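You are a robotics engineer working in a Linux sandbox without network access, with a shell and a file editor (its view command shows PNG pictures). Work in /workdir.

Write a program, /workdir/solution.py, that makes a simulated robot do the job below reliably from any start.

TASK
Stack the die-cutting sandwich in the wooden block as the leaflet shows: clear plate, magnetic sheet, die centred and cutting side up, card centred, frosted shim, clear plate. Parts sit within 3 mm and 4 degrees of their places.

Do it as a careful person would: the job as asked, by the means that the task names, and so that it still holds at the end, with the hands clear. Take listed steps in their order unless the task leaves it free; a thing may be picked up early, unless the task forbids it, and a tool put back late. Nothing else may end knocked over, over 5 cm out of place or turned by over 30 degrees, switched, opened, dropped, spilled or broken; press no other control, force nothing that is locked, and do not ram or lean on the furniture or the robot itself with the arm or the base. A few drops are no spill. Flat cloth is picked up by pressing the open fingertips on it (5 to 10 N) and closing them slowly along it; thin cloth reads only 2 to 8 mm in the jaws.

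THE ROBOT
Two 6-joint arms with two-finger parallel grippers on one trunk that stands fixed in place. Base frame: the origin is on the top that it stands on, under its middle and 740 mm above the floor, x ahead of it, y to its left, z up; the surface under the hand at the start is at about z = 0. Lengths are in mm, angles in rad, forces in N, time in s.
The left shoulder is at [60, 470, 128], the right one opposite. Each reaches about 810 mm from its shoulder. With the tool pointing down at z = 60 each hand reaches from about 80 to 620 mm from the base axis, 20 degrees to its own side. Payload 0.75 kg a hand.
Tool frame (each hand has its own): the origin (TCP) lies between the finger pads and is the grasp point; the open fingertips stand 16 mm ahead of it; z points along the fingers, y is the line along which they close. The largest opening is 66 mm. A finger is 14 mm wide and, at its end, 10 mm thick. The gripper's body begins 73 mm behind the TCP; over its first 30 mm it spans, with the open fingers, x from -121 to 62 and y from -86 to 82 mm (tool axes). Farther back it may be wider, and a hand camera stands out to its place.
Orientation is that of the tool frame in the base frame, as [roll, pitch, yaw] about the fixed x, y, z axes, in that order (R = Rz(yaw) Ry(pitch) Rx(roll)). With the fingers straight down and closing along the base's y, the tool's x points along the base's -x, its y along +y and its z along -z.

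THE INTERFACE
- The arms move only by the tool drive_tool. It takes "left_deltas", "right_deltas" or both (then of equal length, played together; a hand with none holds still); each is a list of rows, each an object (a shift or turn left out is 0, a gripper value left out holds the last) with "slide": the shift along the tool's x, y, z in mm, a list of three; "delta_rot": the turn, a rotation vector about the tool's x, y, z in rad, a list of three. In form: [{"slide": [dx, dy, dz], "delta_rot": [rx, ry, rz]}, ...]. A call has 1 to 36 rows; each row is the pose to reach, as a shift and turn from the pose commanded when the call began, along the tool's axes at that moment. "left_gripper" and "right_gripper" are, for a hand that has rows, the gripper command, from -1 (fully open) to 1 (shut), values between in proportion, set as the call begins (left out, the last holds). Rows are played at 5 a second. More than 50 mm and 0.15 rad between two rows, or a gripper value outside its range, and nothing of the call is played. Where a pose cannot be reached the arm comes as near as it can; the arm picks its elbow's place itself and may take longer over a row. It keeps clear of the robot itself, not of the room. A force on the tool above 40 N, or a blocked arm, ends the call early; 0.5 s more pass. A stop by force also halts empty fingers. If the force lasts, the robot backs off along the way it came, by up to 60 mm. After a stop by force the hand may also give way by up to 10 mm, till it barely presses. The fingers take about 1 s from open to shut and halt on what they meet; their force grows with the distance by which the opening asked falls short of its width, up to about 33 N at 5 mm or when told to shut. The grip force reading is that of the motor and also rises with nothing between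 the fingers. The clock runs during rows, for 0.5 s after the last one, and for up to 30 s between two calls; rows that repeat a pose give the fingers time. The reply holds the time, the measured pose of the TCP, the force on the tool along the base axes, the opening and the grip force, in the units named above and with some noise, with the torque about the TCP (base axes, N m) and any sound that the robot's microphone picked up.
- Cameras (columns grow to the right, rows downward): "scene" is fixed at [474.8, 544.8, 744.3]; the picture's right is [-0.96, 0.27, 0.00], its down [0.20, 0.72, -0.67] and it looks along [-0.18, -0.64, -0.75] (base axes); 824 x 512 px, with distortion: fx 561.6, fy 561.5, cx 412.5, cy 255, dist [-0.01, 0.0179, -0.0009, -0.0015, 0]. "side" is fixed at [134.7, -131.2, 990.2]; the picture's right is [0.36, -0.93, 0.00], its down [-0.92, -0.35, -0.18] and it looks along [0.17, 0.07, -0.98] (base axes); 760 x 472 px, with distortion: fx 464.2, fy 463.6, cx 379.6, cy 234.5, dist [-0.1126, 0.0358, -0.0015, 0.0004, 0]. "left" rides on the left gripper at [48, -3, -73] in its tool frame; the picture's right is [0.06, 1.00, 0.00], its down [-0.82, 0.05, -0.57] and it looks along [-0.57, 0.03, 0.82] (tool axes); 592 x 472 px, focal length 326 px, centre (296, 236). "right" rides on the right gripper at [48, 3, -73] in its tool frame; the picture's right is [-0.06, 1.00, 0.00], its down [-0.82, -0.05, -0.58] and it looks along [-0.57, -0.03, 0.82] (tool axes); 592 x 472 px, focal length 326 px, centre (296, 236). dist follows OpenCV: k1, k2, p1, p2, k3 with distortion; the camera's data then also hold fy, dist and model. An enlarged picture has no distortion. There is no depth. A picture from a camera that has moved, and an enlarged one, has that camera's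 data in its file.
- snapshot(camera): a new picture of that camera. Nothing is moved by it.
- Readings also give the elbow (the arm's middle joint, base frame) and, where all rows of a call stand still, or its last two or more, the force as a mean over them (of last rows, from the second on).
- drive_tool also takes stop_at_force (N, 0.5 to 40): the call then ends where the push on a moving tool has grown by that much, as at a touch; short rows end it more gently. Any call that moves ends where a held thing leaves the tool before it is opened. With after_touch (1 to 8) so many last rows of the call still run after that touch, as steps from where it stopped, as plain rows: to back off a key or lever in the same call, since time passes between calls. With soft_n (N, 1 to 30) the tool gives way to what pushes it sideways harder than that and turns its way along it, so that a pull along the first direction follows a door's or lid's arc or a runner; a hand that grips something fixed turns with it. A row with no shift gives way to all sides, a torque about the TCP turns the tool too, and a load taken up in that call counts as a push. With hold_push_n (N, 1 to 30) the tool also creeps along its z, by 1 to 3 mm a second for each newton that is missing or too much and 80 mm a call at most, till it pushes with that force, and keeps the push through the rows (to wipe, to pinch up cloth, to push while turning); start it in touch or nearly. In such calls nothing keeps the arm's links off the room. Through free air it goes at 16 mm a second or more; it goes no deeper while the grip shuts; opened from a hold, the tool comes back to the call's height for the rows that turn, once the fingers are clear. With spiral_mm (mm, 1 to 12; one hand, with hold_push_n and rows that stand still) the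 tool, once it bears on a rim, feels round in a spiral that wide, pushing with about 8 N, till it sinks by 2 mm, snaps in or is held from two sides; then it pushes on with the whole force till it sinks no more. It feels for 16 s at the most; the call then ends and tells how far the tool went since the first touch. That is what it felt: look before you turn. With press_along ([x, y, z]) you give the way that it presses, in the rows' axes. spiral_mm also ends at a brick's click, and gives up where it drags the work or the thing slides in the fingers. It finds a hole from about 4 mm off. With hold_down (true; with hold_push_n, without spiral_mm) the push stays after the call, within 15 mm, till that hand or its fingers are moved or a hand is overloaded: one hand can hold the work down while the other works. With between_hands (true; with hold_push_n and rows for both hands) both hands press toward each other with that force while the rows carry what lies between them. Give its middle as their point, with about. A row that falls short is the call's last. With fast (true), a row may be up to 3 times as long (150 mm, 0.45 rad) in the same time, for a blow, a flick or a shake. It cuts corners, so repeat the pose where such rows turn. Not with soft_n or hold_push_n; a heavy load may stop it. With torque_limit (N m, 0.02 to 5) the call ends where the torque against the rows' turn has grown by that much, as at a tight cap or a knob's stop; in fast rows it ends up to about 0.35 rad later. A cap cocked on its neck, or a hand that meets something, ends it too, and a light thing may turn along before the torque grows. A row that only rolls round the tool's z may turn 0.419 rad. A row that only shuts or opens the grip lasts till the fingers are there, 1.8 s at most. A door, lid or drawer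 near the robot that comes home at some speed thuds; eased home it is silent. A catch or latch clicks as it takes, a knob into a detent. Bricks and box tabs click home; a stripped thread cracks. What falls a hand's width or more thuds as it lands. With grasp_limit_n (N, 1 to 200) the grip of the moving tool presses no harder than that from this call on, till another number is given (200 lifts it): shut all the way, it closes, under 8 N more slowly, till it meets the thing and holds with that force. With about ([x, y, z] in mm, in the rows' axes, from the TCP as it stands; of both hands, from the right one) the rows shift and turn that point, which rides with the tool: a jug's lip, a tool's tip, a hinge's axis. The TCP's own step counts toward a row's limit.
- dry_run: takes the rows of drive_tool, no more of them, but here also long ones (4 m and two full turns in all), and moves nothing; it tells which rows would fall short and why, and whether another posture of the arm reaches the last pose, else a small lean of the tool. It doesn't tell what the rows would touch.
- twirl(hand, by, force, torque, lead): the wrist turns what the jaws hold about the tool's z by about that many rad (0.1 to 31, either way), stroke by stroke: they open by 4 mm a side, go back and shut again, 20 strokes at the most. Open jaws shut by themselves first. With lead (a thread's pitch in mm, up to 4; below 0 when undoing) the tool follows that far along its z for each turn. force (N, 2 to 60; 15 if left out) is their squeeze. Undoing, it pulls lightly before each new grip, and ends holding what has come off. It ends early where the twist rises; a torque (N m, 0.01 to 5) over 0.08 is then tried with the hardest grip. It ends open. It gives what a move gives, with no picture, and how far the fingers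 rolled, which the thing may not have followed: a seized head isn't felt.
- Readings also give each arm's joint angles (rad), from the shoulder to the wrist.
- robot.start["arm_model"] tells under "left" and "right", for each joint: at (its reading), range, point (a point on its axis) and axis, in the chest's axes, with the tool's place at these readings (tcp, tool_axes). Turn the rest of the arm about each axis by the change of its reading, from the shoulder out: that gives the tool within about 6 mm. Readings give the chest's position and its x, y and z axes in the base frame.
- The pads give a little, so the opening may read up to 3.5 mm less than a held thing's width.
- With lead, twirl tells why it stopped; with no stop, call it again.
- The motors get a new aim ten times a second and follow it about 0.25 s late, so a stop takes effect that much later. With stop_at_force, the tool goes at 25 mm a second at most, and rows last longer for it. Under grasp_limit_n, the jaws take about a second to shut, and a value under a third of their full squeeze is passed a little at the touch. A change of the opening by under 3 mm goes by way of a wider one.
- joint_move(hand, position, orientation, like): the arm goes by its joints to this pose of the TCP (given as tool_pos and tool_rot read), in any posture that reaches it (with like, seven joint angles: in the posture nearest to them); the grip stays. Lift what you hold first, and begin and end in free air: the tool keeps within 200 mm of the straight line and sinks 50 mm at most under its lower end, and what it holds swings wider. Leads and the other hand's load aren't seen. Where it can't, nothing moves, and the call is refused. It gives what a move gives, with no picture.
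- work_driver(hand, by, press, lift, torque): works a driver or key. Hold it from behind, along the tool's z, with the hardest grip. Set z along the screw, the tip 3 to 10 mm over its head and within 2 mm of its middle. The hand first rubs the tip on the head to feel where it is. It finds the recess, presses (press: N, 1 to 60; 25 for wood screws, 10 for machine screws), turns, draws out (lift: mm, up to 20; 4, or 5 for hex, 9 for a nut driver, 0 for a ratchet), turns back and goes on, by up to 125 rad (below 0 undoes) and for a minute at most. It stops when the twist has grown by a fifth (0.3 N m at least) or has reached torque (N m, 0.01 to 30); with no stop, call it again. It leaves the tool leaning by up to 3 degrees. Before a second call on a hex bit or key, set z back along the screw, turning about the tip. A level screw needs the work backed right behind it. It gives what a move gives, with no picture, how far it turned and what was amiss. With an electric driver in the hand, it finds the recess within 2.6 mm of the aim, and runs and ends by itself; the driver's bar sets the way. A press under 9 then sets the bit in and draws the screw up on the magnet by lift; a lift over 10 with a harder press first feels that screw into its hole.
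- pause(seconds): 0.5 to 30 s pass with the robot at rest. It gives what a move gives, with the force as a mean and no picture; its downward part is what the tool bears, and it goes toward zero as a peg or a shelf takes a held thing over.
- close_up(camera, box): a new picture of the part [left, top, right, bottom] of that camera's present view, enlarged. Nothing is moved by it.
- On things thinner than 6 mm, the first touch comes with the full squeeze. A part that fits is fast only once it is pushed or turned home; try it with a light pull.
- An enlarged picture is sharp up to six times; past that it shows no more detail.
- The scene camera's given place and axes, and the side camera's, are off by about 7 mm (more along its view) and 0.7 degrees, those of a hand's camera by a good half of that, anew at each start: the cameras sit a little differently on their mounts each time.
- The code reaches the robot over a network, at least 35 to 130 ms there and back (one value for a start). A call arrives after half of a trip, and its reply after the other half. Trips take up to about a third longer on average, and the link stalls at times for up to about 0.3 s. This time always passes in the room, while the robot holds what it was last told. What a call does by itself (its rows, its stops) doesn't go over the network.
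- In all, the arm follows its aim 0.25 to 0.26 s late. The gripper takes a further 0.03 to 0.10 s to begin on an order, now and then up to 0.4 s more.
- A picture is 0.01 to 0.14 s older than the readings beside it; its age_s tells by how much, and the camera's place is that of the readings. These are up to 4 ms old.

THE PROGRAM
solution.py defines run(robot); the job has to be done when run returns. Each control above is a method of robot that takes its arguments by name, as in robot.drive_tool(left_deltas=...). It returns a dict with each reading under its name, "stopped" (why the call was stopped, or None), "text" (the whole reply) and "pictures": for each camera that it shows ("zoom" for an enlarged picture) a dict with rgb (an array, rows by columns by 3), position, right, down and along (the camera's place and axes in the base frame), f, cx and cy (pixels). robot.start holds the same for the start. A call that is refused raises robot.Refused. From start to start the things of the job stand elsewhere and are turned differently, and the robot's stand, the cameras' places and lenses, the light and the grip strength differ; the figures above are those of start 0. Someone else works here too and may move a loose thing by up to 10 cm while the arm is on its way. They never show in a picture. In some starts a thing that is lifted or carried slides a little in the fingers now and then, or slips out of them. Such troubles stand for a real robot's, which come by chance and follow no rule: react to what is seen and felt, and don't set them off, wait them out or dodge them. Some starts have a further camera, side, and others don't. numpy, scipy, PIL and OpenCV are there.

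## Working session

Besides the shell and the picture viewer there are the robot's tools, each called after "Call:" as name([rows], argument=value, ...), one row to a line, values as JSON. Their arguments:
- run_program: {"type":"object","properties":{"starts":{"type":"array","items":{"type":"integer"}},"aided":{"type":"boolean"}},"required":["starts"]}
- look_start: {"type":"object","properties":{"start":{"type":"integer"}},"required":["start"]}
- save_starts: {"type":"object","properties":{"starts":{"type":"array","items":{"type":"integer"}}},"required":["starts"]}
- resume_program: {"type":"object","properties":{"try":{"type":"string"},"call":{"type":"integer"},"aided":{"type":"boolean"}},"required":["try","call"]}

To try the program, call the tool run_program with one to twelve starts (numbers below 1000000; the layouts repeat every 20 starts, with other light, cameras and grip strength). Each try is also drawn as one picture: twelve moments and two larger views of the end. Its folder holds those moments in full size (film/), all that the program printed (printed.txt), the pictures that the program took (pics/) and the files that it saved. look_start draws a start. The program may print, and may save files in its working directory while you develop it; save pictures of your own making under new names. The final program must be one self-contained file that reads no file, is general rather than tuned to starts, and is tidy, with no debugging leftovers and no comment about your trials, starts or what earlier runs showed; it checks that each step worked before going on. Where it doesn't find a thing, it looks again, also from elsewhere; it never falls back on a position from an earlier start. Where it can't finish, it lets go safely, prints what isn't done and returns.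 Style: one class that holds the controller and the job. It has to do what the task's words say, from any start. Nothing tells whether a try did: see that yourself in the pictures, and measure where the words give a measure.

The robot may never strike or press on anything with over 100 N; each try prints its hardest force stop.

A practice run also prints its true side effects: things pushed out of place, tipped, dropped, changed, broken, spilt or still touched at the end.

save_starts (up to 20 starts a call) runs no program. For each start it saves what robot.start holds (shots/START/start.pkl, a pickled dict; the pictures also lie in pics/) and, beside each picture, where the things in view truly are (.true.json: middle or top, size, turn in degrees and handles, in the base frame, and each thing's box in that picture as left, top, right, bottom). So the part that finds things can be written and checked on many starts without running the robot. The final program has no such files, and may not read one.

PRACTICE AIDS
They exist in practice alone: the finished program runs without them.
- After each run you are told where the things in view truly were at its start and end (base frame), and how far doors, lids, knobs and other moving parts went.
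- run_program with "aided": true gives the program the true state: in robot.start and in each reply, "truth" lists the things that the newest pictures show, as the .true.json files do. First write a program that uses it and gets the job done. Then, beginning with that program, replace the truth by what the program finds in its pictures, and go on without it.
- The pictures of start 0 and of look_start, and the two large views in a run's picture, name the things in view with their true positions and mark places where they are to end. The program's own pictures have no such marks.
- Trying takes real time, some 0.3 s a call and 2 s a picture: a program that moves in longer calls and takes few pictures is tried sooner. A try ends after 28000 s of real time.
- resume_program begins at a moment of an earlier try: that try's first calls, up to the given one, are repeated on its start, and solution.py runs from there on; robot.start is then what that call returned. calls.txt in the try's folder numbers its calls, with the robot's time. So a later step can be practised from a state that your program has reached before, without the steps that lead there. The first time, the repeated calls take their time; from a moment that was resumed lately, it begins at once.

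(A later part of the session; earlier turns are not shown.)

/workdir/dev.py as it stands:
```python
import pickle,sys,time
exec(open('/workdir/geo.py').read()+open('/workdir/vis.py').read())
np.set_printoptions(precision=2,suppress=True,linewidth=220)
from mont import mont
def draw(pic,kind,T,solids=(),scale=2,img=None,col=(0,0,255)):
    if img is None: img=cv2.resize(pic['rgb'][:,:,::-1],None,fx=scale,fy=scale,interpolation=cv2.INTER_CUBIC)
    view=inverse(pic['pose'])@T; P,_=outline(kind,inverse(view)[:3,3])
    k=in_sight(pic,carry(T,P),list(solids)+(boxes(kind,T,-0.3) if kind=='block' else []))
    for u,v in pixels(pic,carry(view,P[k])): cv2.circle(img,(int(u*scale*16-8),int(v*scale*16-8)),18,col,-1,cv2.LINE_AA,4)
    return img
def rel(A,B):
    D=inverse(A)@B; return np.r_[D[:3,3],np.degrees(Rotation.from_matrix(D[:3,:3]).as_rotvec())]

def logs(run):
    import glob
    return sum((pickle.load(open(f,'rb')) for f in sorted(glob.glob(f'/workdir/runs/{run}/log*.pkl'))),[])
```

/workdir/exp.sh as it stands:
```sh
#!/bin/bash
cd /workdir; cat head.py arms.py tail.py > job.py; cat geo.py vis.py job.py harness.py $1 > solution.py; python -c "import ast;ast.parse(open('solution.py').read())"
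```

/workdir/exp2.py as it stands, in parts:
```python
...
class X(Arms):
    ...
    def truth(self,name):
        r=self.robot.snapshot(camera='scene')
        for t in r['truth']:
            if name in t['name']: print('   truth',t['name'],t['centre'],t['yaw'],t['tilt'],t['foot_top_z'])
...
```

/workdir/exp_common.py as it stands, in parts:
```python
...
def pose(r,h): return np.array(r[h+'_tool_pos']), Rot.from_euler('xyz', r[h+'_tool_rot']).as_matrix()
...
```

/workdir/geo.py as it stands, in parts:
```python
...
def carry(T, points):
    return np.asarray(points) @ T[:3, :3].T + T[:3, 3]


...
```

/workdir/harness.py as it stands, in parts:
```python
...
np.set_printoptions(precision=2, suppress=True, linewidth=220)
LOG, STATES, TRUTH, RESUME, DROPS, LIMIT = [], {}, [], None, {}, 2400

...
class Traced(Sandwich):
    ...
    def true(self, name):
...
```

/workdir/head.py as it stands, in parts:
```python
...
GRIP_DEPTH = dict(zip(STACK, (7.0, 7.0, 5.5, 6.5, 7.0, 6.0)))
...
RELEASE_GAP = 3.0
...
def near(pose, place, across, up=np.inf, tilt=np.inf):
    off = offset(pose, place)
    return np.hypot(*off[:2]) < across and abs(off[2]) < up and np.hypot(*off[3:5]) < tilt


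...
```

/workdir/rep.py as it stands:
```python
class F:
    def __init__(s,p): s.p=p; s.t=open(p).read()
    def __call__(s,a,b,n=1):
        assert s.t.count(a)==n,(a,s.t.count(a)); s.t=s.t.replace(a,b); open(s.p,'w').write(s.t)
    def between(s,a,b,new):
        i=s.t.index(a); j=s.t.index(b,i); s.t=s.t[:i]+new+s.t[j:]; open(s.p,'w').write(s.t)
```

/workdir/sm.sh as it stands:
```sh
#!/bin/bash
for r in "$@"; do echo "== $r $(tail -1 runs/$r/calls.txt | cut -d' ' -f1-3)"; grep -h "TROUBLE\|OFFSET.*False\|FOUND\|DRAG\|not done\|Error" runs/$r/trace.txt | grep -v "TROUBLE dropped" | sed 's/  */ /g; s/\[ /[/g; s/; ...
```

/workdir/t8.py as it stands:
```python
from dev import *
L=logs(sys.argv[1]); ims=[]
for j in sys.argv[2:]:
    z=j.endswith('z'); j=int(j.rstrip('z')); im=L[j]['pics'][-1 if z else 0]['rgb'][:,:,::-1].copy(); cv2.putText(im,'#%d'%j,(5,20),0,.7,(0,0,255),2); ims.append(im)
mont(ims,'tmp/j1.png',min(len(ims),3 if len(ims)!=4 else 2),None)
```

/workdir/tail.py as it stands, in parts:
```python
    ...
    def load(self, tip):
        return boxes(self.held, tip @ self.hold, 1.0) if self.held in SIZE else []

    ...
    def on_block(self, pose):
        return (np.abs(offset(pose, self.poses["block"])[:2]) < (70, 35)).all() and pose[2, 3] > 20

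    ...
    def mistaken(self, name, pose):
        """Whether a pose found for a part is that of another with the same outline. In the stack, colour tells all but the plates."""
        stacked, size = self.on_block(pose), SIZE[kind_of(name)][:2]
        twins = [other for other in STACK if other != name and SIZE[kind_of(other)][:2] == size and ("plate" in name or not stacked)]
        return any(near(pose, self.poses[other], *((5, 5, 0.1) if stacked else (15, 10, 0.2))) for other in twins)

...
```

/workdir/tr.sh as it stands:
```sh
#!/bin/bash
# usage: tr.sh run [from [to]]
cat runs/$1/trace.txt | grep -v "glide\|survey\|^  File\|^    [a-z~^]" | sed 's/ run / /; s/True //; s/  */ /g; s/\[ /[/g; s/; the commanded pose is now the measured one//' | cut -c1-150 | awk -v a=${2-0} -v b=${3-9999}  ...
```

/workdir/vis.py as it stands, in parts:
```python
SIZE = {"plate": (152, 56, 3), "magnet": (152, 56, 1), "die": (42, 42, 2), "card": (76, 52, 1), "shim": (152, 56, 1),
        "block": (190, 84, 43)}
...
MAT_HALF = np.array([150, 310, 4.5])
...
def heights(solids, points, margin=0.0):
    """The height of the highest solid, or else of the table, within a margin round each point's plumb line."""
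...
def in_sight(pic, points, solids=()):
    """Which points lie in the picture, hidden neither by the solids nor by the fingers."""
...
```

```bash
cd /workdir; ./tr.sh 046_start313 1060 1125 | grep -v "align\|options" | cut -c1-130 | head -50; echo; ./tr.sh 046_start313 1452 1476 | grep -v "options" | cut -c1-170 | head -30
```

```text
1062 look #103 c514 locate view [1.67 12.23 -0.29] [1.16 1.81 0.01] tip [-120.24 57.26 96.69] gap 65.9
1062 recognise die [-71.4 16.09 30. ] [0. 0. -39.69] 1.01
1062 OFFSET die [-3.09 -1.23 -0. 0. 0. 0.62] False
1062 plan die 7.61 left [0. 0. 0.] [0. 0.] -75.0 12 0.0
1069 look #104 c516 pick hover [2.57 12.34 -0.63] [1.28 1.9 -0.04] tip [-76.41 20.67 58.31] gap 53.8
1072 look #105 c518 advance pick [2.68 12.67 -0.86] [1.34 1.81 0.02] tip [-71.21 15.16 41.42] gap 53.8
1072 hover die [-71.84 16.18 30. ] 1.11
 >> 521 drive_tool sheet (0.7 0.7) z [38.0, 39.0] yaw 0 tilt 0
 >> 521 drive_tool plate (-0.7 0.7) z [35.0, 38.0] yaw 0 tilt 0
1082 settle [-72.44 15.78 29.72]
 >> 529 drive_tool die (-4.2 -2.9) z [39.0, 41.0] yaw 61 tilt 0
 >> 529 drive_tool plate (0.0 -0.0) z [35.0, 38.0] yaw 0 tilt 0
1085 jaws [-70.33 15.64 30.21]
1085 shut die 39.9 [0.03 -0.12 0.2 ] 0.0
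 >> 530 drive_tool sheet (0.7 0.7) z [38.0, 39.0] yaw 0 tilt 0
 >> 530 drive_tool plate (0.0 -0.0) z [35.0, 38.0] yaw 0 tilt 0
1087 rise [-71.05 17.37 40.24] 39.9
1089 look #106 c532 place sight_in [2.72 12.57 -0.72] [1.35 1.78 0.02] tip [-75.57 16.35 47.45] gap 39.9
1089 held [0.34 -1.15 0.53 0. 0. 0.54] 1.07 39.9
1089 guide magnet [0.18 0.68 0. 0. 0. 0. ] 0.79
 >> 535 drive_tool die (0.0 -1.4) z [46.0, 48.0] yaw 60 tilt 0
 >> 536 drive_tool die (-0.7 -2.1) z [44.0, 46.0] yaw 61 tilt 0
1094 look #107 c537 place sight_in [2.55 12.71 -0.78] [1.28 1.77 0.03] tip [-73.64 17. 34.99] gap 39.9
1094 held [-0.14 0.36 -0.64 -0. -0. -0.16] 1.03 39.9
1094 guide magnet [0.02 0.11 0. 0. 0. -0. ] 0.61
 >> 538 drive_tool die (-1.4 -1.4) z [42.0, 44.0] yaw 61 tilt 0
 >> 539 drive_tool block (261.0, 64.0, 31.0, 134.0, 0)
 >> 539 drive_tool sheet (0.7 0.7) z [38.0, 39.0] yaw 0 tilt 0
 >> 539 drive_tool die (-1.4 -1.4) z [39.0, 42.0] yaw 61 tilt 0
 >> 539 drive_tool plate (0.0 -0.0) z [35.0, 38.0] yaw 0 tilt 0
 >> 540 drive_tool sheet (0.7 0.7) z [38.0, 39.0] yaw 0 tilt 0
 >> 540 drive_tool die (-0.7 -2.1) z [39.0, 42.0] yaw 61 tilt 0
 >> 540 drive_tool plate (0.0 -0.0) z [35.0, 38.0] yaw 0 tilt 0
 >> 541 drive_tool die (-1.4 -1.4) z [39.0, 41.0] yaw 61 tilt 0
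 >> 543 drive_tool block (261.0, 63.0, 31.0, 134.0, 0)
1100 settle [-74.68 17.45 30.19]
1100 gate die [0.02 -0.11 -0.38] [0.04 -0.01 -0.6 ]
 >> 544 drive_tool block (261.0, 63.0, 31.0, 134.0, 1)
 >> 544 drive_tool sheet (0.7 0.7) z [37.0, 40.0] yaw 0 tilt 1
 >> 544 drive_tool die (-0.7 -2.1) z [39.0, 41.0] yaw 60 tilt 1
 >> 544 drive_tool plate (0.0 -0.0) z [34.0, 39.0] yaw 0 tilt 1
1102 jaws [-74.53 17.15 30.19]
 >> 545 drive_tool block (261.0, 64.0, 31.0, 134.0, 0)
 >> 545 drive_tool sheet (0.0 -0.0) z [38.0, 43.0] yaw 0 tilt 5
 >> 545 drive_tool die (-1.4 -2.9) z [38.0, 45.0] yaw 60 tilt 5
 >> 545 drive_tool plate (0.0 -0.0) z [35.0, 40.0] yaw 0 tilt 2
1104 jaws [-75.33 17.35 30.98]
 >> 546 drive_tool sheet (0.0 -1.4) z [37.0, 55.0] yaw 0 tilt 17
 >> 546 drive_tool die (-2.1 -3.6) z [38.0, 56.0] yaw 60 tilt 17
 >> 546 drive_tool plate (0.0 -0.0) z [34.0, 42.0] yaw 0 tilt 4

1452 look #142 c709 locate view [1.76 12.46 -0.26] [1.14 1.84 -0.08] tip [-120.61 59.83 96.43] gap 65.9
1452 recognise die [-71.41 17.46 30. ] [0. 0. -39.89] 1.02
1452 OFFSET die [-3.33 -2.25 -0. 0. 0. 0.75] False
1452 plan die 7.62 left [0. 0. 0.] [0. 0.] -75.0 12 0.0
1458 look #143 c711 pick hover [2.58 12.36 -0.41] [1.27 1.88 -0.02] tip [-76.45 21.96 58.53] gap 54.1
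1461 align 0 [-0.35 0.72 -0.58] [-0.07 0.01 0.1 ] [2.94 -12.74 -1.9 7.09 -2.24 5.22]
1461 look #144 c713 advance pick [2.53 12.88 -0.52] [1.31 1.88 -0.07] tip [-71.11 17.26 42.48] gap 54.1
1461 hover die [-71.81 17.57 30. ] 1.11
 >> 717 drive_tool sheet (0.0 -0.0) z [38.0, 39.0] yaw 0 tilt 0
 >> 717 drive_tool plate (0.0 -0.0) z [35.0, 38.0] yaw 0 tilt 0
 >> 720 drive_tool block (261.0, 64.0, 31.0, 134.0, 0)
1469 settle [-71.69 17.53 30.16]
 !! 722 drive_tool stopped in row 1 (left hand): the force on the tool passed its limit at 40 N (the readings are from after the stop) []
 >> 722 drive_tool block (261.0, 63.0, 31.0, 134.0, 0)
 >> 722 drive_tool sheet (-0.7 -0.7) z [38.0, 39.0] yaw -1 tilt 0
 >> 722 drive_tool die (-2.1 -2.2) z [39.0, 41.0] yaw 61 tilt 0
 >> 722 drive_tool plate (-0.7 -0.7) z [35.0, 38.0] yaw -1 tilt 0
TROUBLE the left arm was stopped: stopped in row 1 (left hand): the force on the tool passed its limit at 40 N (the readings are from after the stop)
 >> 723 drive_tool block (261.0, 64.0, 31.0, 134.0, 0)
 >> 723 drive_tool sheet (0.7 0.7) z [38.0, 39.0] yaw 0 tilt 0
 >> 723 drive_tool die (-1.5 2.8) z [39.0, 41.0] yaw 69 tilt 0
 >> 723 drive_tool plate (-0.7 0.7) z [35.0, 38.0] yaw 0 tilt 0
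1475 look #145 c725 locate view [1.69 12.47 -0.52] [1.17 1.83 -0.03] tip [-118.91 55.82 96.78] gap 66.0
1475 recognise die [-76.06 15.11 30. ] [0. 0. -30.84] 0.96
1475 OFFSET die [-1.47 2.35 -0. 0. 0. 9.7 ] False
1475 plan die 7.59 left [0. 0. 0.] [0. 0.] -75.0 12 0.0
1475 plan die 7.99 left [0. 0. 0.] [0. 0.] -75.0 12 0.0
```

```bash
cd /workdir; cat > t42.py <<'P'
# moves of things: t42.py run key [lo hi]
import pickle,sys,numpy as np
_,T=pickle.load(open('/workdir/runs/%s/truth.pkl'%sys.argv[1],'rb'))
lo,hi=(int(sys.argv[3]),int(sys.argv[4])) if len(sys.argv)>3 else (0,9999)
seen=[]
for n,call,t,things,lg,rg in T:
    for th in things:
        if th['name'].endswith(sys.argv[2]):
            c=np.array(th['centre'])
            if not any(np.linalg.norm(c-s)<4 for s in seen[-2:]):
                seen.append(c)
                if lo<=n<=hi: print(n,t,c,th['foot_top_z'],th['yaw'],th['tilt'],lg,rg)
P
python t42.py 046_start313 plate 600 1000 | head -20; grep -n "^19[0-9][0-9] \|^20[0-2][0-9] " runs/046_start313/trace.txt | grep -v "glide\|align\|options" | cut -d: -f2- | sed 's/  */ /g' | cut -c1-140 | head -24
```

```text
877 1961.7 [281. 258.  34.] [9.0, 58.0] -97.0 17 55.0 65.6
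878 1965.1 [365. 343.  20.] [0.0, 39.0] -17.0 29 55.0 65.6
878 1965.1 [261.  64.  37.] [35.0, 38.0] -46.0 0 55.0 65.6
880 1969.6 [368. 352.   9.] [0.0, 19.0] -13.0 12 55.0 65.6
1904 look #179 c861 locate view True [ 0.61 10.66 -0.3 ] [ 0.51 2.12 -0.07] tip [-44.32 114.76 103.21] gap 65.9
1904 recognise shim [-6.79 99.75 0. ] [ 0. 0. -28.06] 1.0
1904 seek shim 1 [-6.8 99.75 0. ] [ 0. 0. -28.06] 1.0
1924 look #180 c863 seek view True [ 0.92 10.25 -0.57] [ 0.54 2.27 -0.1 ] tip [-11.27 140.23 106.1 ] gap 65.9
1924 seek shim 2 [-6.81 99.68 0. ] [ 0. 0. -28.05] 1.0
1924 FOUND shim #179-180 [-7, 100, 0] -28 0 TRUE ([-7, 100, 1], -28, 0)
1924 plan shim 7.5 left [-0. 0. 0.] [0. 0.] 180.0 12 0.0
1924 plan shim 7.58 left [-0. 0. 0.] [0. 0.] 180.0 12 0.0
1944 look #181 c865 pick hover True [ 0.74 11. -0.05] [0.56 2.25 0.01] tip [ -8.4 101.88 61.05] gap 65.9
1948 look #182 c867 advance pick True [ 0.86 11.37 -0.1 ] [0.66 2.14 0.12] tip [-6.16 99.42 9.89] gap 65.9
1948 hover shim [-6.63 99.66 0. ] 1.0
1956 settle [-6.47 99.59 0.49]
1959 jaws [-7.55 96.78 0.48]
1959 shut shim 55.0 [0.54 0. 0.48] 0.0
1962 rise [ -8.84 100.18 56.31] 55.0
1965 look #183 c879 lay_aside carry_over True [ 0.31 8.85 -0.51] [ 0.05 2.34 -0.12] tip [ 53.04 203.13 60.12] gap 55.0
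1965 slid? [ 0.68 0.05 -3.06 -1.45 -23.88 -0.45] 1.0 0.0
1965 held [ 0.68 0.05 -3.06 -1.45 -23.88 -0.45] 1.0 55.0
1974 settle [ 54.2 208.48 13.56]
1976 jaws [ 54.47 209.06 13.69]
1978 jaws [ 54.14 209.03 13.69]
1979 rise [ 53.84 209.74 33.31] 63.1
1981 look #184 c890 locate view True [ 0.03 8.22 -0.46] [-0.13 2.4 -0.04] tip [ 54.09 246.51 71.83] gap 65.7
1981 recognise shim [ 54.79 212.23 8. ] [ 0. 0. -89.35] 0.65
```

```bash
cd /workdir; cat > t43.py <<'P'
import pickle,sys,glob,numpy as np
for f in sorted(glob.glob('runs/0[2-9]*/truth.pkl')):
    run=f.split('/')[1]
    try: S0,T=pickle.load(open(f,'rb')); S=pickle.load(open(f.replace('truth','states'),'rb'))
    except Exception: continue
    if not S0: continue
    last={}
    for th in S0: last.setdefault(th['name'],[]).append(np.array(th['centre']))
    held_ever=set()
    for row in T:
        n,call,t,things=row[:4]
        if n in S and S[n].get('held'): held_ever.add(S[n]['held'].split()[-1])
        for th in things:
            k=th['name']; c=np.array(th['centre']); key={'sheet':'magnet','panel':'card'}.get(k.split()[-1],k.split()[-1])
            if k not in last: last[k]=[c]; continue
            d=min(np.linalg.norm(c-s) for s in last[k])
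            if d>12:
                if key not in held_ever and not (key=='plate' and len(last[k])<2): print(run,n,t,k,last[k][-1],c,th['tilt'])
                last[k].append(c)
P
python t43.py | cut -c1-120 | awk '{k=$1" "$5" "$6; if (c[k]++<2) print}' | head -40; ./tr.sh 046_start305 40 100 | grep -v "align" | cut -c1-170 | head -24
```

```text
51 look #2 c9 locate view [5.21 0.75 -1.29] [-1.28 0.34 -3.47] tip [-122.12 -66.55 101.27] gap 66.0
51 recognise block [-66.73 -53.83 0. ] [0. 0. 6.84] 0.9
51 plan lower plate 0.56 right [-0. 0. 0.43] [5. 0.] 180.0 12 7.0
56 look #3 c11 locate view [2.1 -0.5 -0.59] [-1.44 0.72 -3.62] tip [-79.22 -248.66 73.72] gap 66.0
56 recognise lower plate [-74.8 -209.77 8. ] [0. 0. 89.99] 0.68
56 options ([-74, -210, 8, 4], 0.63) ([-75, -210, 8, 0], 0.68) ([-75, -174, 6, 4], 0.57) ([-74, -187, 8, 5], 0.55) ([-75, -188, 8, 0], 0.6) ([-73, -12
56 seek lower plate 1 [-74.79 -209.76 8. ] [0. 0. 89.99] 0.68
77 look #4 c13 seek view [2.06 -0.87 -0.7 ] [-1.3 0.93 -3.58] tip [-21.23 -231.11 75.2 ] gap 66.0
77 options ([-75, -210, 8, 0], 0.7) ([-75, -210, 8, 0], 0.79) ([-75, -173, 6, 4], 0.51) ([-75, -187, 8, 1], 0.51) ([-75, -187, 8, 0], 0.43) ([-75, -25
77 seek lower plate 2 [-74.9 -250.57 8. ] [0. 0. 89.99] 0.8
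77 FOUND lower plate #3-4 [-75, -251, 9] 90 0 TRUE ([-74, -210, 10], -90, 0)
77 plan lower plate 0.56 right [-0. 0. 0.43] [5. 0.] 180.0 12 7.0
92 look #5 c15 pick hover [1.84 -0.42 -1.12] [-1.4 1.02 -3.55] tip [-74.37 -252.56 55.58] gap 66.0
96 look #6 c17 advance pick [2.22 -0.83 -1.23] [-1.38 1.04 -3.64] tip [-75.89 -252.13 18.45] gap 66.0
96 hover lower plate [-74.84 -252.66 8. ] 0.77Traceback (most recent call last):
  File "/workdir/t43.py", line 12, in <module>
    if n in S and S[n].get('held'): held_ever.add(S[n]['held'].split()[-1])
                                                  ^^^^^^^^^^^^^^^^^^
AttributeError: 'dict' object has no attribute 'split'
```

```bash
cd /workdir; sed -i "s/if n in S and S\[n\].get('held'): held_ever.add(S\[n\]\['held'\].split()\[-1\])/if n in S and S[n].get('held'): held_ever.add(str(S[n]['held'] if isinstance(S[n]['held'],str) else S[n]['held'].get('name',S[n]['held'].get('kind'))).split()[-1])/; s/runs\/0\[2-9\]\*/runs\/0[3-9]*/" t43.py; python t43.py | cut -c1-120 | awk '{k=$1" "$5" "$6; if (c[k]++<1) print}' | head -40; python t8.py 046_start305 3 4
```

```text
030_start10 43 76.8 narrow magnetic sheet [ 325. -140.   18.] [ 318. -140.   31.] 48
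030_start10 43 76.8 narrow cutting plate [ 195. -140.   19.] [ 209. -140.   37.] 68
030_start2 40 64.8 narrow cutting plate [ 144. -230.   19.] [ 153. -236.   27.] 37
030_start2 62 125.6 sandwich leaflet [492.   0. 133.] [524.  -1. 145.] 9
030_start2 63 130.9 sandwich leaflet [524.  -1. 145.] [504.  -1. 133.] 0
032_start10 341 1090.6 lay-up block [225.  70.  31.] [213.  69.  31.] 0
032_start10 387 1260.4 lay-up block [213.  69.  31.] [202.  74.  31.] 0
032_start2 175 549.9 narrow frosted shim [270. 191.  18.] [221. 194.  10.] 0
033_start12 4 27.2 lay-up block [220.  66.  31.] [177.  61.  31.] 0
033_start12 401 915.3 sandwich leaflet [537.  70. 133.] [554.   9. 133.] 0
033_start14 24 116.2 narrow cutting plate [ 243. -205.   19.] [306. 244.  11.] 0
033_start14 65 287.1 narrow frosted shim [375. 214.  18.] [347. 232.  15.] 12
033_start17 369 1053.4 lay-up block [269.  40.  31.] [259.  76.  31.] 0
036_start204 59 128.8 lay-up block [262.  98.  29.] [253. 107.  29.] 1
046_start310 10 54.5 lay-up block [225.  70.  31.] [163.  93.  31.] 0
```

View /workdir/tmp/j1.png

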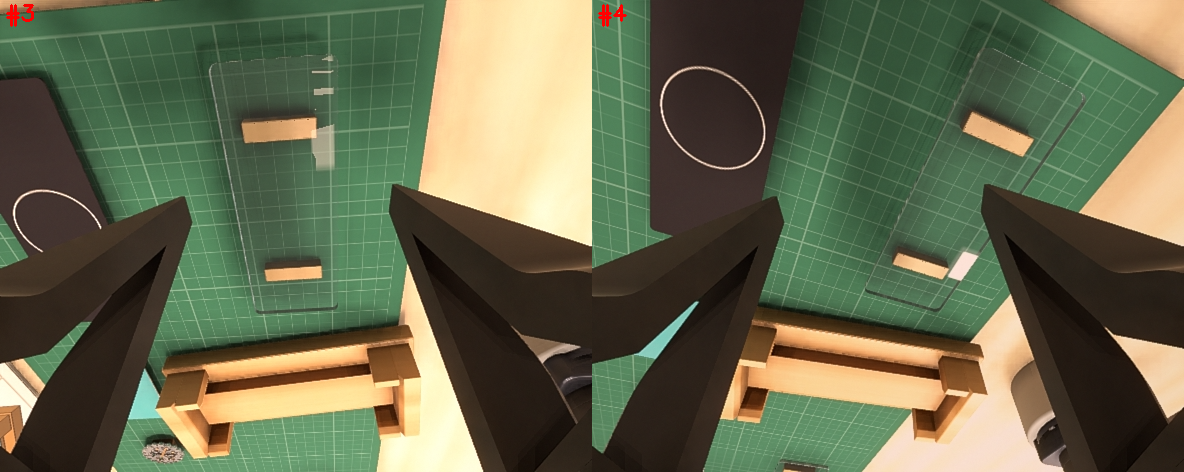

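```bash
cd /workdir; python - <<'P'
from rep import F
r=F('tail.py')
r('''        overhang = self.on_block(pose) and kind != "die"  # a press there would tip the stack
        sink = min(room - 1, GRIP_DEPTH[name]) if room > 1.3 else room + (not overhang)
''','''        press = -0.3 * SIZE[kind][2] if self.on_block(pose) else 1.0  # a press on the stack would tip it
        sink = min(room - 1, GRIP_DEPTH[name]) if room > 1.3 else room + press
''')
r('''(-0.5 if self.held == "die" else RELEASE_GAP)''','''(0.8 if self.held == "die" else RELEASE_GAP)''')
r('''        return pose, 0.0 if self.mistaken(name, pose) else share
''','''        if "plate" in name and not np.any([in_sight(pic, carry(pose, ((-76, 0, 3), (76, 0, 3)))) for pic in pics], axis=0).all():
            share -= 0.15
        return pose, 0.0 if self.mistaken(name, pose) else share
''')
r('''        return max(options, key=lambda option: option[1])

    def places''','''        return max(options, key=lambda option: option[1] + 0.1 * near(option[0], place, 8, 4))

    def places''')
r('''                if there[2, 3] > last + 0.5 or (np.abs(there[:2, 3]) > MAT_HALF[:2] - 30).any():''','''                if there[2, 3] > last + 0.5 or (np.abs(there[:2, 3]) > np.maximum(MAT_HALF[:2] - 30, np.abs(pose[:2, 3]) + 50)).any():''')
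r('''                free = last < 0.1 and not heights(solids, carry(there, beside)).any(1).all()''','''                free = last < 0.1 and (heights(solids, carry(there, beside)) < last + 0.1).all(1).any()''')
P
grep -n "room = min(np.hypot" tail.py; python - <<'P'
import json,glob
s=set()
for f in glob.glob('/workdir/shots/*/pics/*scene*.true.json'):
    d=json.load(open(f)); d=d if isinstance(d,list) else d.get('things',d)
    for t in d:
        if 'die' in t['name']: s.add((int(f.split('/')[3])%20,t.get('tilt')))
print(sorted(s))
P
python t8.py 046_start310 138 139 20 73
```

```text
287:                room = min(np.hypot(*np.maximum(np.abs(carry(inverse(self.poses["block"]), point)[:2]) - (95, 42), 0)) for point in carry(there, beside[:, 0]))
[(0, 0), (1, 0), (2, 0), (3, 0), (4, 0), (5, 0), (6, 0), (7, 0), (8, 0), (9, 0), (10, 0), (11, 0), (12, 0), (13, 0), (14, 0), (15, 0), (16, 0), (17, 0), (18, 0), (19, 0)]
```

View /workdir/tmp/j1.png

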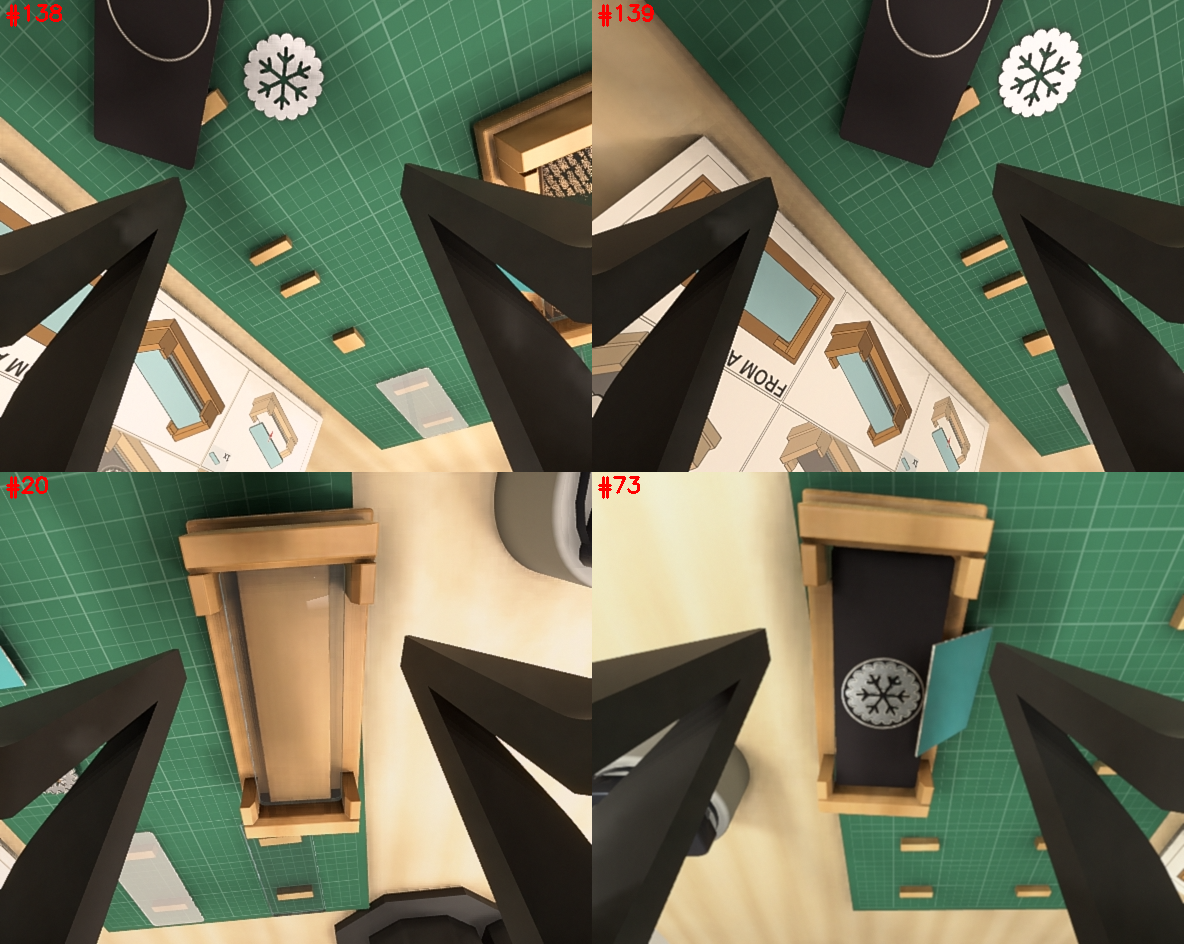

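```bash
cd /workdir; sed -i 's/None, {}, 2400/None, {}, 1500/' harness.py; ./exp.sh /dev/null
```

```text
(no output)
```

Call:
run_program(starts=[402,403,404,405,406,410,411,414,416,417], aided=true)

```text
start 402: the program ran to its end; ended at 443 s after 318 calls; force stops 0; side effects: none; picture: runs/047_start402/film.png
truly, at the start (base frame, mm): lay-up block middle [181.0, -30.0, 31.0], turned 87.0 degrees; narrow cutting plate middle [140.0, 190.0, 19.0], turned -89.0 degrees; narrow magnetic sheet middle [274.0, -229.0, 18.0], turned -89.0 degrees; snowflake die middle [292.0, 41.0, 18.0], turned -89.0 degrees; card panel middle [293.0, -64.0, 18.0], turned -89.0 degrees; narrow frosted shim middle [270.0, 191.0, 18.0], turned -89.0 degrees; narrow cutting plate middle [144.0, -230.0, 19.0], turned -89.0 degrees
truly, at the end (base frame, mm): lay-up block middle [180.0, -32.0, 31.0], turned 87.0 degrees; narrow cutting plate middle [180.0, -31.0, 45.0], turned -93.0 degrees; narrow magnetic sheet middle [180.0, -31.0, 39.0], turned -93.0 degrees; snowflake die middle [181.0, -32.0, 40.0], turned -92.0 degrees; card panel middle [179.0, -32.0, 42.0], turned -92.0 degrees; narrow frosted shim middle [180.0, -32.0, 43.0], turned -93.0 degrees; narrow cutting plate middle [179.0, -31.0, 37.0], turned -93.0 degrees
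not done: []

start 403: the program ran to its end; ended at 410 s after 267 calls; force stops 0; side effects: none; picture: runs/047_start403/film.png
truly, at the start (base frame, mm): lay-up block middle [175.0, 16.0, 31.0], turned 93.0 degrees; narrow cutting plate middle [174.0, 249.0, 19.0], turned -88.0 degrees; narrow magnetic sheet middle [320.0, -165.0, 18.0], turned -88.0 degrees; snowflake die middle [330.0, 105.0, 18.0], turned -88.0 degrees; card panel middle [334.0, 1.0, 18.0], turned -88.0 degrees; narrow frosted shim middle [304.0, 255.0, 18.0], turned -88.0 degrees; narrow cutting plate middle [191.0, -170.0, 19.0], turned -88.0 degrees; green project board middle [257.0, 43.0, 9.0], turned -88.0 degrees; sandwich leaflet middle [537.0, 70.0, 133.0], turned -90.0 degrees
truly, at the end (base frame, mm): lay-up block middle [175.0, 16.0, 31.0], turned 93.0 degrees; narrow cutting plate middle [175.0, 17.0, 45.0], turned -87.0 degrees; narrow magnetic sheet middle [175.0, 16.0, 39.0], turned -87.0 degrees; snowflake die middle [176.0, 16.0, 40.0], turned -87.0 degrees; card panel middle [175.0, 18.0, 42.0], turned -87.0 degrees; narrow frosted shim middle [175.0, 16.0, 43.0], turned -87.0 degrees; narrow cutting plate middle [175.0, 17.0, 37.0], turned -87.0 degrees
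not done: []

start 404: the program ran to its end; ended at 1502 s after 742 calls; force stops 0; side effects: none; picture: runs/047_start404/film.png
truly, at the start (base frame, mm): lay-up block middle [262.0, 98.0, 29.0], turned -19.0 degrees; narrow cutting plate middle [286.0, 271.0, 19.0], turned -92.0 degrees; narrow magnetic sheet middle [404.0, -152.0, 18.0], turned -92.0 degrees; snowflake die middle [432.0, 117.0, 18.0], turned -92.0 degrees; card panel middle [429.0, 12.0, 18.0], turned -92.0 degrees; narrow frosted shim middle [416.0, 267.0, 18.0], turned -92.0 degrees; narrow cutting plate middle [275.0, -149.0, 19.0], turned -92.0 degrees; green project board middle [355.0, 59.0, 9.0], turned -92.0 degrees; sandwich leaflet middle [641.0, 72.0, 133.0], turned -92.0 degrees
truly, at the end (base frame, mm): lay-up block middle [261.0, 98.0, 29.0], turned -19.0 degrees; narrow cutting plate middle [286.0, 271.0, 19.0], turned -92.0 degrees; narrow magnetic sheet middle [404.0, -151.0, 18.0], turned -92.0 degrees; snowflake die middle [432.0, 117.0, 18.0], turned -92.0 degrees; card panel middle [429.0, 12.0, 18.0], turned -92.0 degrees; narrow frosted shim middle [416.0, 267.0, 18.0], turned -92.0 degrees; narrow cutting plate middle [261.0, 98.0, 35.0], turned -19.0 degrees; green project board middle [355.0, 59.0, 9.0], turned -92.0 degrees; sandwich leaflet middle [641.0, 72.0, 133.0], turned -92.0 degrees
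   ~~~~~~~~~~~~~~~~~~~~~^^^^^^^^^^^^^^^^^^^^^^^^^^^^^^^^^^^^^^^
  File "solution.py", line 1480, in call
    raise KeyboardInterrupt
KeyboardInterrupt

start 405: the program ran to its end; ended at 361 s after 227 calls; force stops 0; side effects: none; picture: runs/047_start405/film.png
truly, at the start (base frame, mm): lay-up block middle [202.0, 20.0, 31.0], turned -174.0 degrees; narrow cutting plate middle [197.0, 284.0, 19.0], turned -91.0 degrees; narrow magnetic sheet middle [322.0, -137.0, 18.0], turned -91.0 degrees; snowflake die middle [345.0, 132.0, 18.0], turned -91.0 degrees; card panel middle [344.0, 27.0, 18.0], turned -91.0 degrees; narrow frosted shim middle [327.0, 283.0, 18.0], turned -91.0 degrees; narrow cutting plate middle [192.0, -136.0, 19.0], turned -91.0 degrees; green project board middle [269.0, 73.0, 9.0], turned -91.0 degrees; sandwich leaflet middle [537.0, 70.0, 133.0], turned -90.0 degrees
truly, at the end (base frame, mm): lay-up block middle [202.0, 20.0, 31.0], turned -174.0 degrees; narrow cutting plate middle [202.0, 21.0, 45.0], turned 6.0 degrees; narrow magnetic sheet middle [202.0, 20.0, 39.0], turned -174.0 degrees; snowflake die middle [201.0, 21.0, 40.0], turned -174.0 degrees; card panel middle [201.0, 21.0, 42.0], turned 6.0 degrees; narrow frosted shim middle [203.0, 20.0, 43.0], turned 6.0 degrees; narrow cutting plate middle [202.0, 19.0, 37.0], turned -174.0 degrees
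not done: []

start 406: the program ran to its end; ended at 418 s after 270 calls; force stops 0; side effects: none; picture: runs/047_start406/film.png
truly, at the start (base frame, mm): lay-up block middle [221.0, 56.0, 31.0], turned 78.0 degrees; narrow cutting plate middle [195.0, 280.0, 19.0], turned -90.0 degrees; narrow magnetic sheet middle [325.0, -140.0, 18.0], turned -90.0 degrees; snowflake die middle [345.0, 130.0, 18.0], turned -90.0 degrees; card panel middle [345.0, 25.0, 18.0], turned -90.0 degrees; narrow frosted shim middle [325.0, 280.0, 18.0], turned -90.0 degrees; narrow cutting plate middle [195.0, -140.0, 19.0], turned -90.0 degrees; green project board middle [270.0, 70.0, 9.0], turned -90.0 degrees; sandwich leaflet middle [537.0, 70.0, 133.0], turned -90.0 degrees
truly, at the end (base frame, mm): lay-up block middle [251.0, 52.0, 31.0], turned 79.0 degrees; narrow cutting plate middle [250.0, 52.0, 45.0], turned -102.0 degrees; narrow magnetic sheet middle [251.0, 52.0, 39.0], turned -102.0 degrees; snowflake die middle [249.0, 52.0, 40.0], turned -102.0 degrees; card panel middle [252.0, 53.0, 42.0], turned -102.0 degrees; narrow frosted shim middle [251.0, 52.0, 43.0], turned -101.0 degrees; narrow cutting plate middle [250.0, 52.0, 37.0], turned -101.0 degrees
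not done: []

start 410: the program ran to its end; ended at 369 s after 256 calls; force stops 0; side effects: none; picture: runs/047_start410/film.png
truly, at the start (base frame, mm): lay-up block middle [225.0, 70.0, 31.0], turned -90.0 degrees; narrow cutting plate middle [195.0, 280.0, 19.0], turned -90.0 degrees; narrow magnetic sheet middle [325.0, -140.0, 18.0], turned -90.0 degrees; snowflake die middle [345.0, 130.0, 18.0], turned -90.0 degrees; card panel middle [345.0, 25.0, 18.0], turned -90.0 degrees; narrow frosted shim middle [325.0, 280.0, 18.0], turned -90.0 degrees; narrow cutting plate middle [195.0, -140.0, 19.0], turned -90.0 degrees; green project board middle [270.0, 70.0, 9.0], turned -90.0 degrees; sandwich leaflet middle [544.0, 53.0, 133.0], turned -89.0 degrees
truly, at the end (base frame, mm): lay-up block middle [225.0, 69.0, 31.0], turned -90.0 degrees; narrow cutting plate middle [225.0, 69.0, 45.0], turned -90.0 degrees; narrow magnetic sheet middle [224.0, 69.0, 39.0], turned -90.0 degrees; snowflake die middle [224.0, 69.0, 40.0], turned -90.0 degrees; card panel middle [224.0, 71.0, 42.0], turned -90.0 degrees; narrow frosted shim middle [225.0, 69.0, 43.0], turned -89.0 degrees; narrow cutting plate middle [224.0, 69.0, 37.0], turned -90.0 degrees
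not done: []

start 411: the program ran to its end; ended at 1420 s after 556 calls; force stops 0; side effects: none; picture: runs/047_start411/film.png
truly, at the start (base frame, mm): lay-up block middle [221.0, 73.0, 31.0], turned -92.0 degrees; narrow cutting plate middle [197.0, 284.0, 19.0], turned -92.0 degrees; narrow magnetic sheet middle [315.0, -140.0, 18.0], turned -92.0 degrees; snowflake die middle [343.0, 129.0, 18.0], turned -92.0 degrees; card panel middle [340.0, 24.0, 18.0], turned -92.0 degrees; narrow frosted shim middle [327.0, 280.0, 18.0], turned -92.0 degrees; narrow cutting plate middle [185.0, -136.0, 19.0], turned -92.0 degrees; green project board middle [266.0, 72.0, 9.0], turned -92.0 degrees; sandwich leaflet middle [541.0, 61.0, 133.0], turned -90.0 degrees
truly, at the end (base frame, mm): lay-up block middle [220.0, 73.0, 31.0], turned -92.0 degrees; narrow cutting plate middle [220.0, 73.0, 45.0], turned -93.0 degrees; narrow magnetic sheet middle [220.0, 73.0, 39.0], turned -92.0 degrees; snowflake die middle [220.0, 74.0, 40.0], turned -92.0 degrees; card panel middle [220.0, 74.0, 42.0], turned -92.0 degrees; narrow frosted shim middle [221.0, 74.0, 43.0], turned -92.0 degrees; narrow cutting plate middle [221.0, 74.0, 37.0], turned -92.0 degrees
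TROUBLE the left arm was stopped: stopped in row 10 (left hand): the held thing left the tool; the commanded pose is now the measured one
not done: []

start 414: the program ran to its end; ended at 500 s after 323 calls; force stops 0; side effects: none; picture: runs/047_start414/film.png
truly, at the start (base frame, mm): lay-up block middle [274.0, 5.0, 31.0], turned -90.0 degrees; narrow cutting plate middle [245.0, 215.0, 19.0], turned -90.0 degrees; narrow magnetic sheet middle [372.0, -206.0, 18.0], turned -90.0 degrees; snowflake die middle [394.0, 64.0, 18.0], turned -90.0 degrees; card panel middle [394.0, -41.0, 18.0], turned -90.0 degrees; narrow frosted shim middle [375.0, 214.0, 18.0], turned -90.0 degrees; narrow cutting plate middle [242.0, -205.0, 19.0], turned -90.0 degrees; green project board middle [319.0, 4.0, 9.0], turned -90.0 degrees; sandwich leaflet middle [595.0, -21.0, 133.0], turned -90.0 degrees
truly, at the end (base frame, mm): lay-up block middle [274.0, 4.0, 31.0], turned -90.0 degrees; narrow cutting plate middle [274.0, 4.0, 45.0], turned -90.0 degrees; narrow magnetic sheet middle [274.0, 4.0, 39.0], turned -90.0 degrees; snowflake die middle [273.0, 5.0, 40.0], turned -89.0 degrees; card panel middle [274.0, 3.0, 42.0], turned -91.0 degrees; narrow frosted shim middle [274.0, 4.0, 43.0], turned -91.0 degrees; narrow cutting plate middle [273.0, 4.0, 37.0], turned -90.0 degrees
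not done: []

start 416: the program ran to its end; ended at 448 s after 293 calls; force stops 0; side effects: none; picture: runs/047_start416/film.png
truly, at the start (base frame, mm): lay-up block middle [220.0, 66.0, 31.0], turned -88.0 degrees; narrow cutting plate middle [183.0, 275.0, 19.0], turned -88.0 degrees; narrow magnetic sheet middle [326.0, -141.0, 18.0], turned -88.0 degrees; snowflake die middle [338.0, 129.0, 18.0], turned -88.0 degrees; card panel middle [341.0, 24.0, 18.0], turned -88.0 degrees; narrow frosted shim middle [313.0, 279.0, 18.0], turned -88.0 degrees; narrow cutting plate middle [196.0, -145.0, 19.0], turned -88.0 degrees; green project board middle [264.0, 67.0, 9.0], turned -88.0 degrees; sandwich leaflet middle [540.0, 38.0, 133.0], turned -91.0 degrees
truly, at the end (base frame, mm): lay-up block middle [220.0, 67.0, 31.0], turned -89.0 degrees; narrow cutting plate middle [220.0, 67.0, 45.0], turned -89.0 degrees; narrow magnetic sheet middle [220.0, 67.0, 39.0], turned -88.0 degrees; snowflake die middle [220.0, 67.0, 40.0], turned -88.0 degrees; card panel middle [220.0, 67.0, 42.0], turned -88.0 degrees; narrow frosted shim middle [220.0, 67.0, 43.0], turned -88.0 degrees; narrow cutting plate middle [220.0, 67.0, 37.0], turned -89.0 degrees

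TROUBLE the left arm was stopped: stopped in row 2 (left hand): the held thing left the tool; the commanded pose is now the measured one
not done: []

start 417: the program ran to its end; ended at 512 s after 344 calls; force stops 0; side effects: none; picture: runs/047_start417/film.png
truly, at the start (base frame, mm): lay-up block middle [269.0, 40.0, 31.0], turned -81.0 degrees; narrow cutting plate middle [284.0, 230.0, 19.0], turned -91.0 degrees; narrow magnetic sheet middle [409.0, -192.0, 18.0], turned -91.0 degrees; snowflake die middle [432.0, 78.0, 18.0], turned -91.0 degrees; card panel middle [431.0, -27.0, 18.0], turned -91.0 degrees; narrow frosted shim middle [414.0, 228.0, 18.0], turned -91.0 degrees; narrow cutting plate middle [279.0, -190.0, 19.0], turned -91.0 degrees; green project board middle [356.0, 19.0, 9.0], turned -91.0 degrees; sandwich leaflet middle [641.0, 34.0, 133.0], turned -89.0 degrees
truly, at the end (base frame, mm): lay-up block middle [269.0, 40.0, 31.0], turned -81.0 degrees; narrow cutting plate middle [269.0, 39.0, 45.0], turned -81.0 degrees; narrow magnetic sheet middle [269.0, 40.0, 39.0], turned -81.0 degrees; snowflake die middle [269.0, 41.0, 40.0], turned -81.0 degrees; card panel middle [270.0, 38.0, 42.0], turned -81.0 degrees; narrow frosted shim middle [270.0, 40.0, 43.0], turned -81.0 degrees; narrow cutting plate middle [269.0, 40.0, 37.0], turned -81.0 degrees
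not done: []
```

```bash
cd /workdir; N=12 ./sm.sh $(cd runs; ls -d 047*); python t32.py '047*' | cut -c1-125
```

```text
== 047_start402 318 443.3 s
235 OFFSET die [5.67 0.84 0. 0. 0. -0.77] False
not done: []
== 047_start403 267 409.7 s
213 OFFSET die [-0.1 2.34 0. 0. 0. -0.53] False
not done: []
== 047_start404 742 1501.5 s
86 FOUND lower plate #3-4 [-75, -210, 9] -90 0 TRUE ([-73, -211, 10], -90, 0)
TROUBLE the magnet is no longer where it was
== 047_start405 227 361.1 s
not done: []
== 047_start406 270 418.2 s
118 FOUND block #10-11 [-19, -17, 21] 79 0 TRUE ([-19, -17, 22], 79, 0)
not done: []
== 047_start410 256 369.3 s
not done: []
== 047_start411 556 1419.5 s
STOP 10 (right hand): the held thing left the tool
148 FOUND magnet #13-14 [35, -166, 8] -89 16 TRUE ([36, -167, 8], -89, 16)
STOP 5 (right hand): the held thing left the tool
220 FOUND magnet #18-19 [24, -165, 6] 84 11 TRUE ([24, -165, 6], 85, 11)
STOP 6 (right hand): the held thing left the tool
282 FOUND magnet #22-23 [7, -164, 0] 81 0 TRUE ([7, -165, 1], 81, 0)
STOP 10 (right hand): the held thing left the tool
339 FOUND magnet #26-27 [3, -167, 0] 79 0 TRUE ([3, -168, 1], 79, 0)
STOP 10 (right hand): the held thing left the tool
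395 FOUND magnet #30-31 [0, -171, 0] 76 0 TRUE ([1, -172, 1], 76, 0)
STOP 2 (right hand): the held thing left the tool
498 FOUND magnet #41-42 [-46, 0, 29] -90 0 TRUE ([-46, -1, 30], -90, 0)
== 047_start414 323 500.0 s
401 FOUND block #50-51 [-45, 0, 21] 90 0 TRUE ([-45, 0, 22], -90, 0)
not done: []
== 047_start416 293 447.7 s
221 OFFSET die [-4.5 -1.04 0. 0. 0. 0.08] False
STOP 2 (left hand): the held thing left the tool
250 OFFSET die [3.27 -0.71 0. 0. 0. 2.33] False
not done: []
== 047_start417 344 511.6 s
not done: []
047_start402 158 r drop 8.4 at [0.8 0.5] -> [5.7 0.8] tool xy [ 0.9 -4.8] hold [-0.4 -0.  -7.8] lean [-4.6 -0.6] dietilt [0.2
047_start402 186 r drop 1.3 at [ 0.5 -0.2] -> [0.2 0.5] tool xy [-0.7  0.2] hold [-0.1 -0.1 -0.6] lean [ 1.  -0.1] dietilt [-
047_start403 123 l drop 3.0 at [-0.5 -0.4] -> [-0.1  2.3] tool xy [-2.8  0.4] hold [-1.5  0.  -2.8] lean [-0. -0.] dietilt [-
047_start403 149 l drop 0.6 at [-0.   0.3] -> [0.4 0.5] tool xy [-0.3 -0.3] hold [-0.5  0.   0.5] lean [0.5 0.7] dietilt [-0.
047_start405 110 l drop 7.0 at [ 0.8 -0.7] -> [ 0.8 -0.8] tool xy [ 0.  -0.1] hold [-1.4  0.1 -6. ] lean [ 1.5 -0.6] dietilt 
047_start406 164 l drop 6.8 at [ 0.4 -1. ] -> [ 0.9 -1.2] tool xy [ 0.  -0.6] hold [-0.4  0.1 -6. ] lean [ 0.6 -0.1] dietilt 
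047_start410 110 l drop 3.7 at [-0.3 -0.6] -> [-0.4 -0.4] tool xy [-0.2  0.1] hold [-0.6 -0.  -3.2] lean [0.4 0.9] dietilt [-
047_start411 250 l drop 7.8 at [-0.2  0.2] -> [-1.2 -2.2] tool xy [2.6 0.4] hold [-0.2  0.  -7.6] lean [0.5 0.5] dietilt [-0.
047_start411 277 l drop 0.8 at [-0.6 -0.8] -> [ 0.1 -0.7] tool xy [-0.2 -0.7] hold [-0.1  0.  -0.6] lean [0.2 0.2] dietilt [-
047_start414 118 l drop 8.0 at [-0.  0.] -> [-0.  -0.3] tool xy [ 0.3 -0.1] hold [-0.5  0.1 -7.8] lean [0.4 0.5] dietilt [-0.
047_start416 131 l drop 7.4 at [-0.6 -0.2] -> [-4.5 -1. ] tool xy [1.7 3.6] hold [-0.4  0.  -6.8] lean [0.6 0.6] dietilt [-0.
047_start416 176 l drop 0.7 at [-0.1  0.5] -> [0.4 0.3] tool xy [ 0.1 -0.6] hold [-0.3  0.   0.1] lean [0.2 0.8] dietilt [-0.
047_start417 132 l drop 6.6 at [0.  0.7] -> [-0.8  0.4] tool xy [0.5 0.7] hold [ 0.4  0.  -6.3] lean [0.8 0. ] dietilt [-0.5 
```

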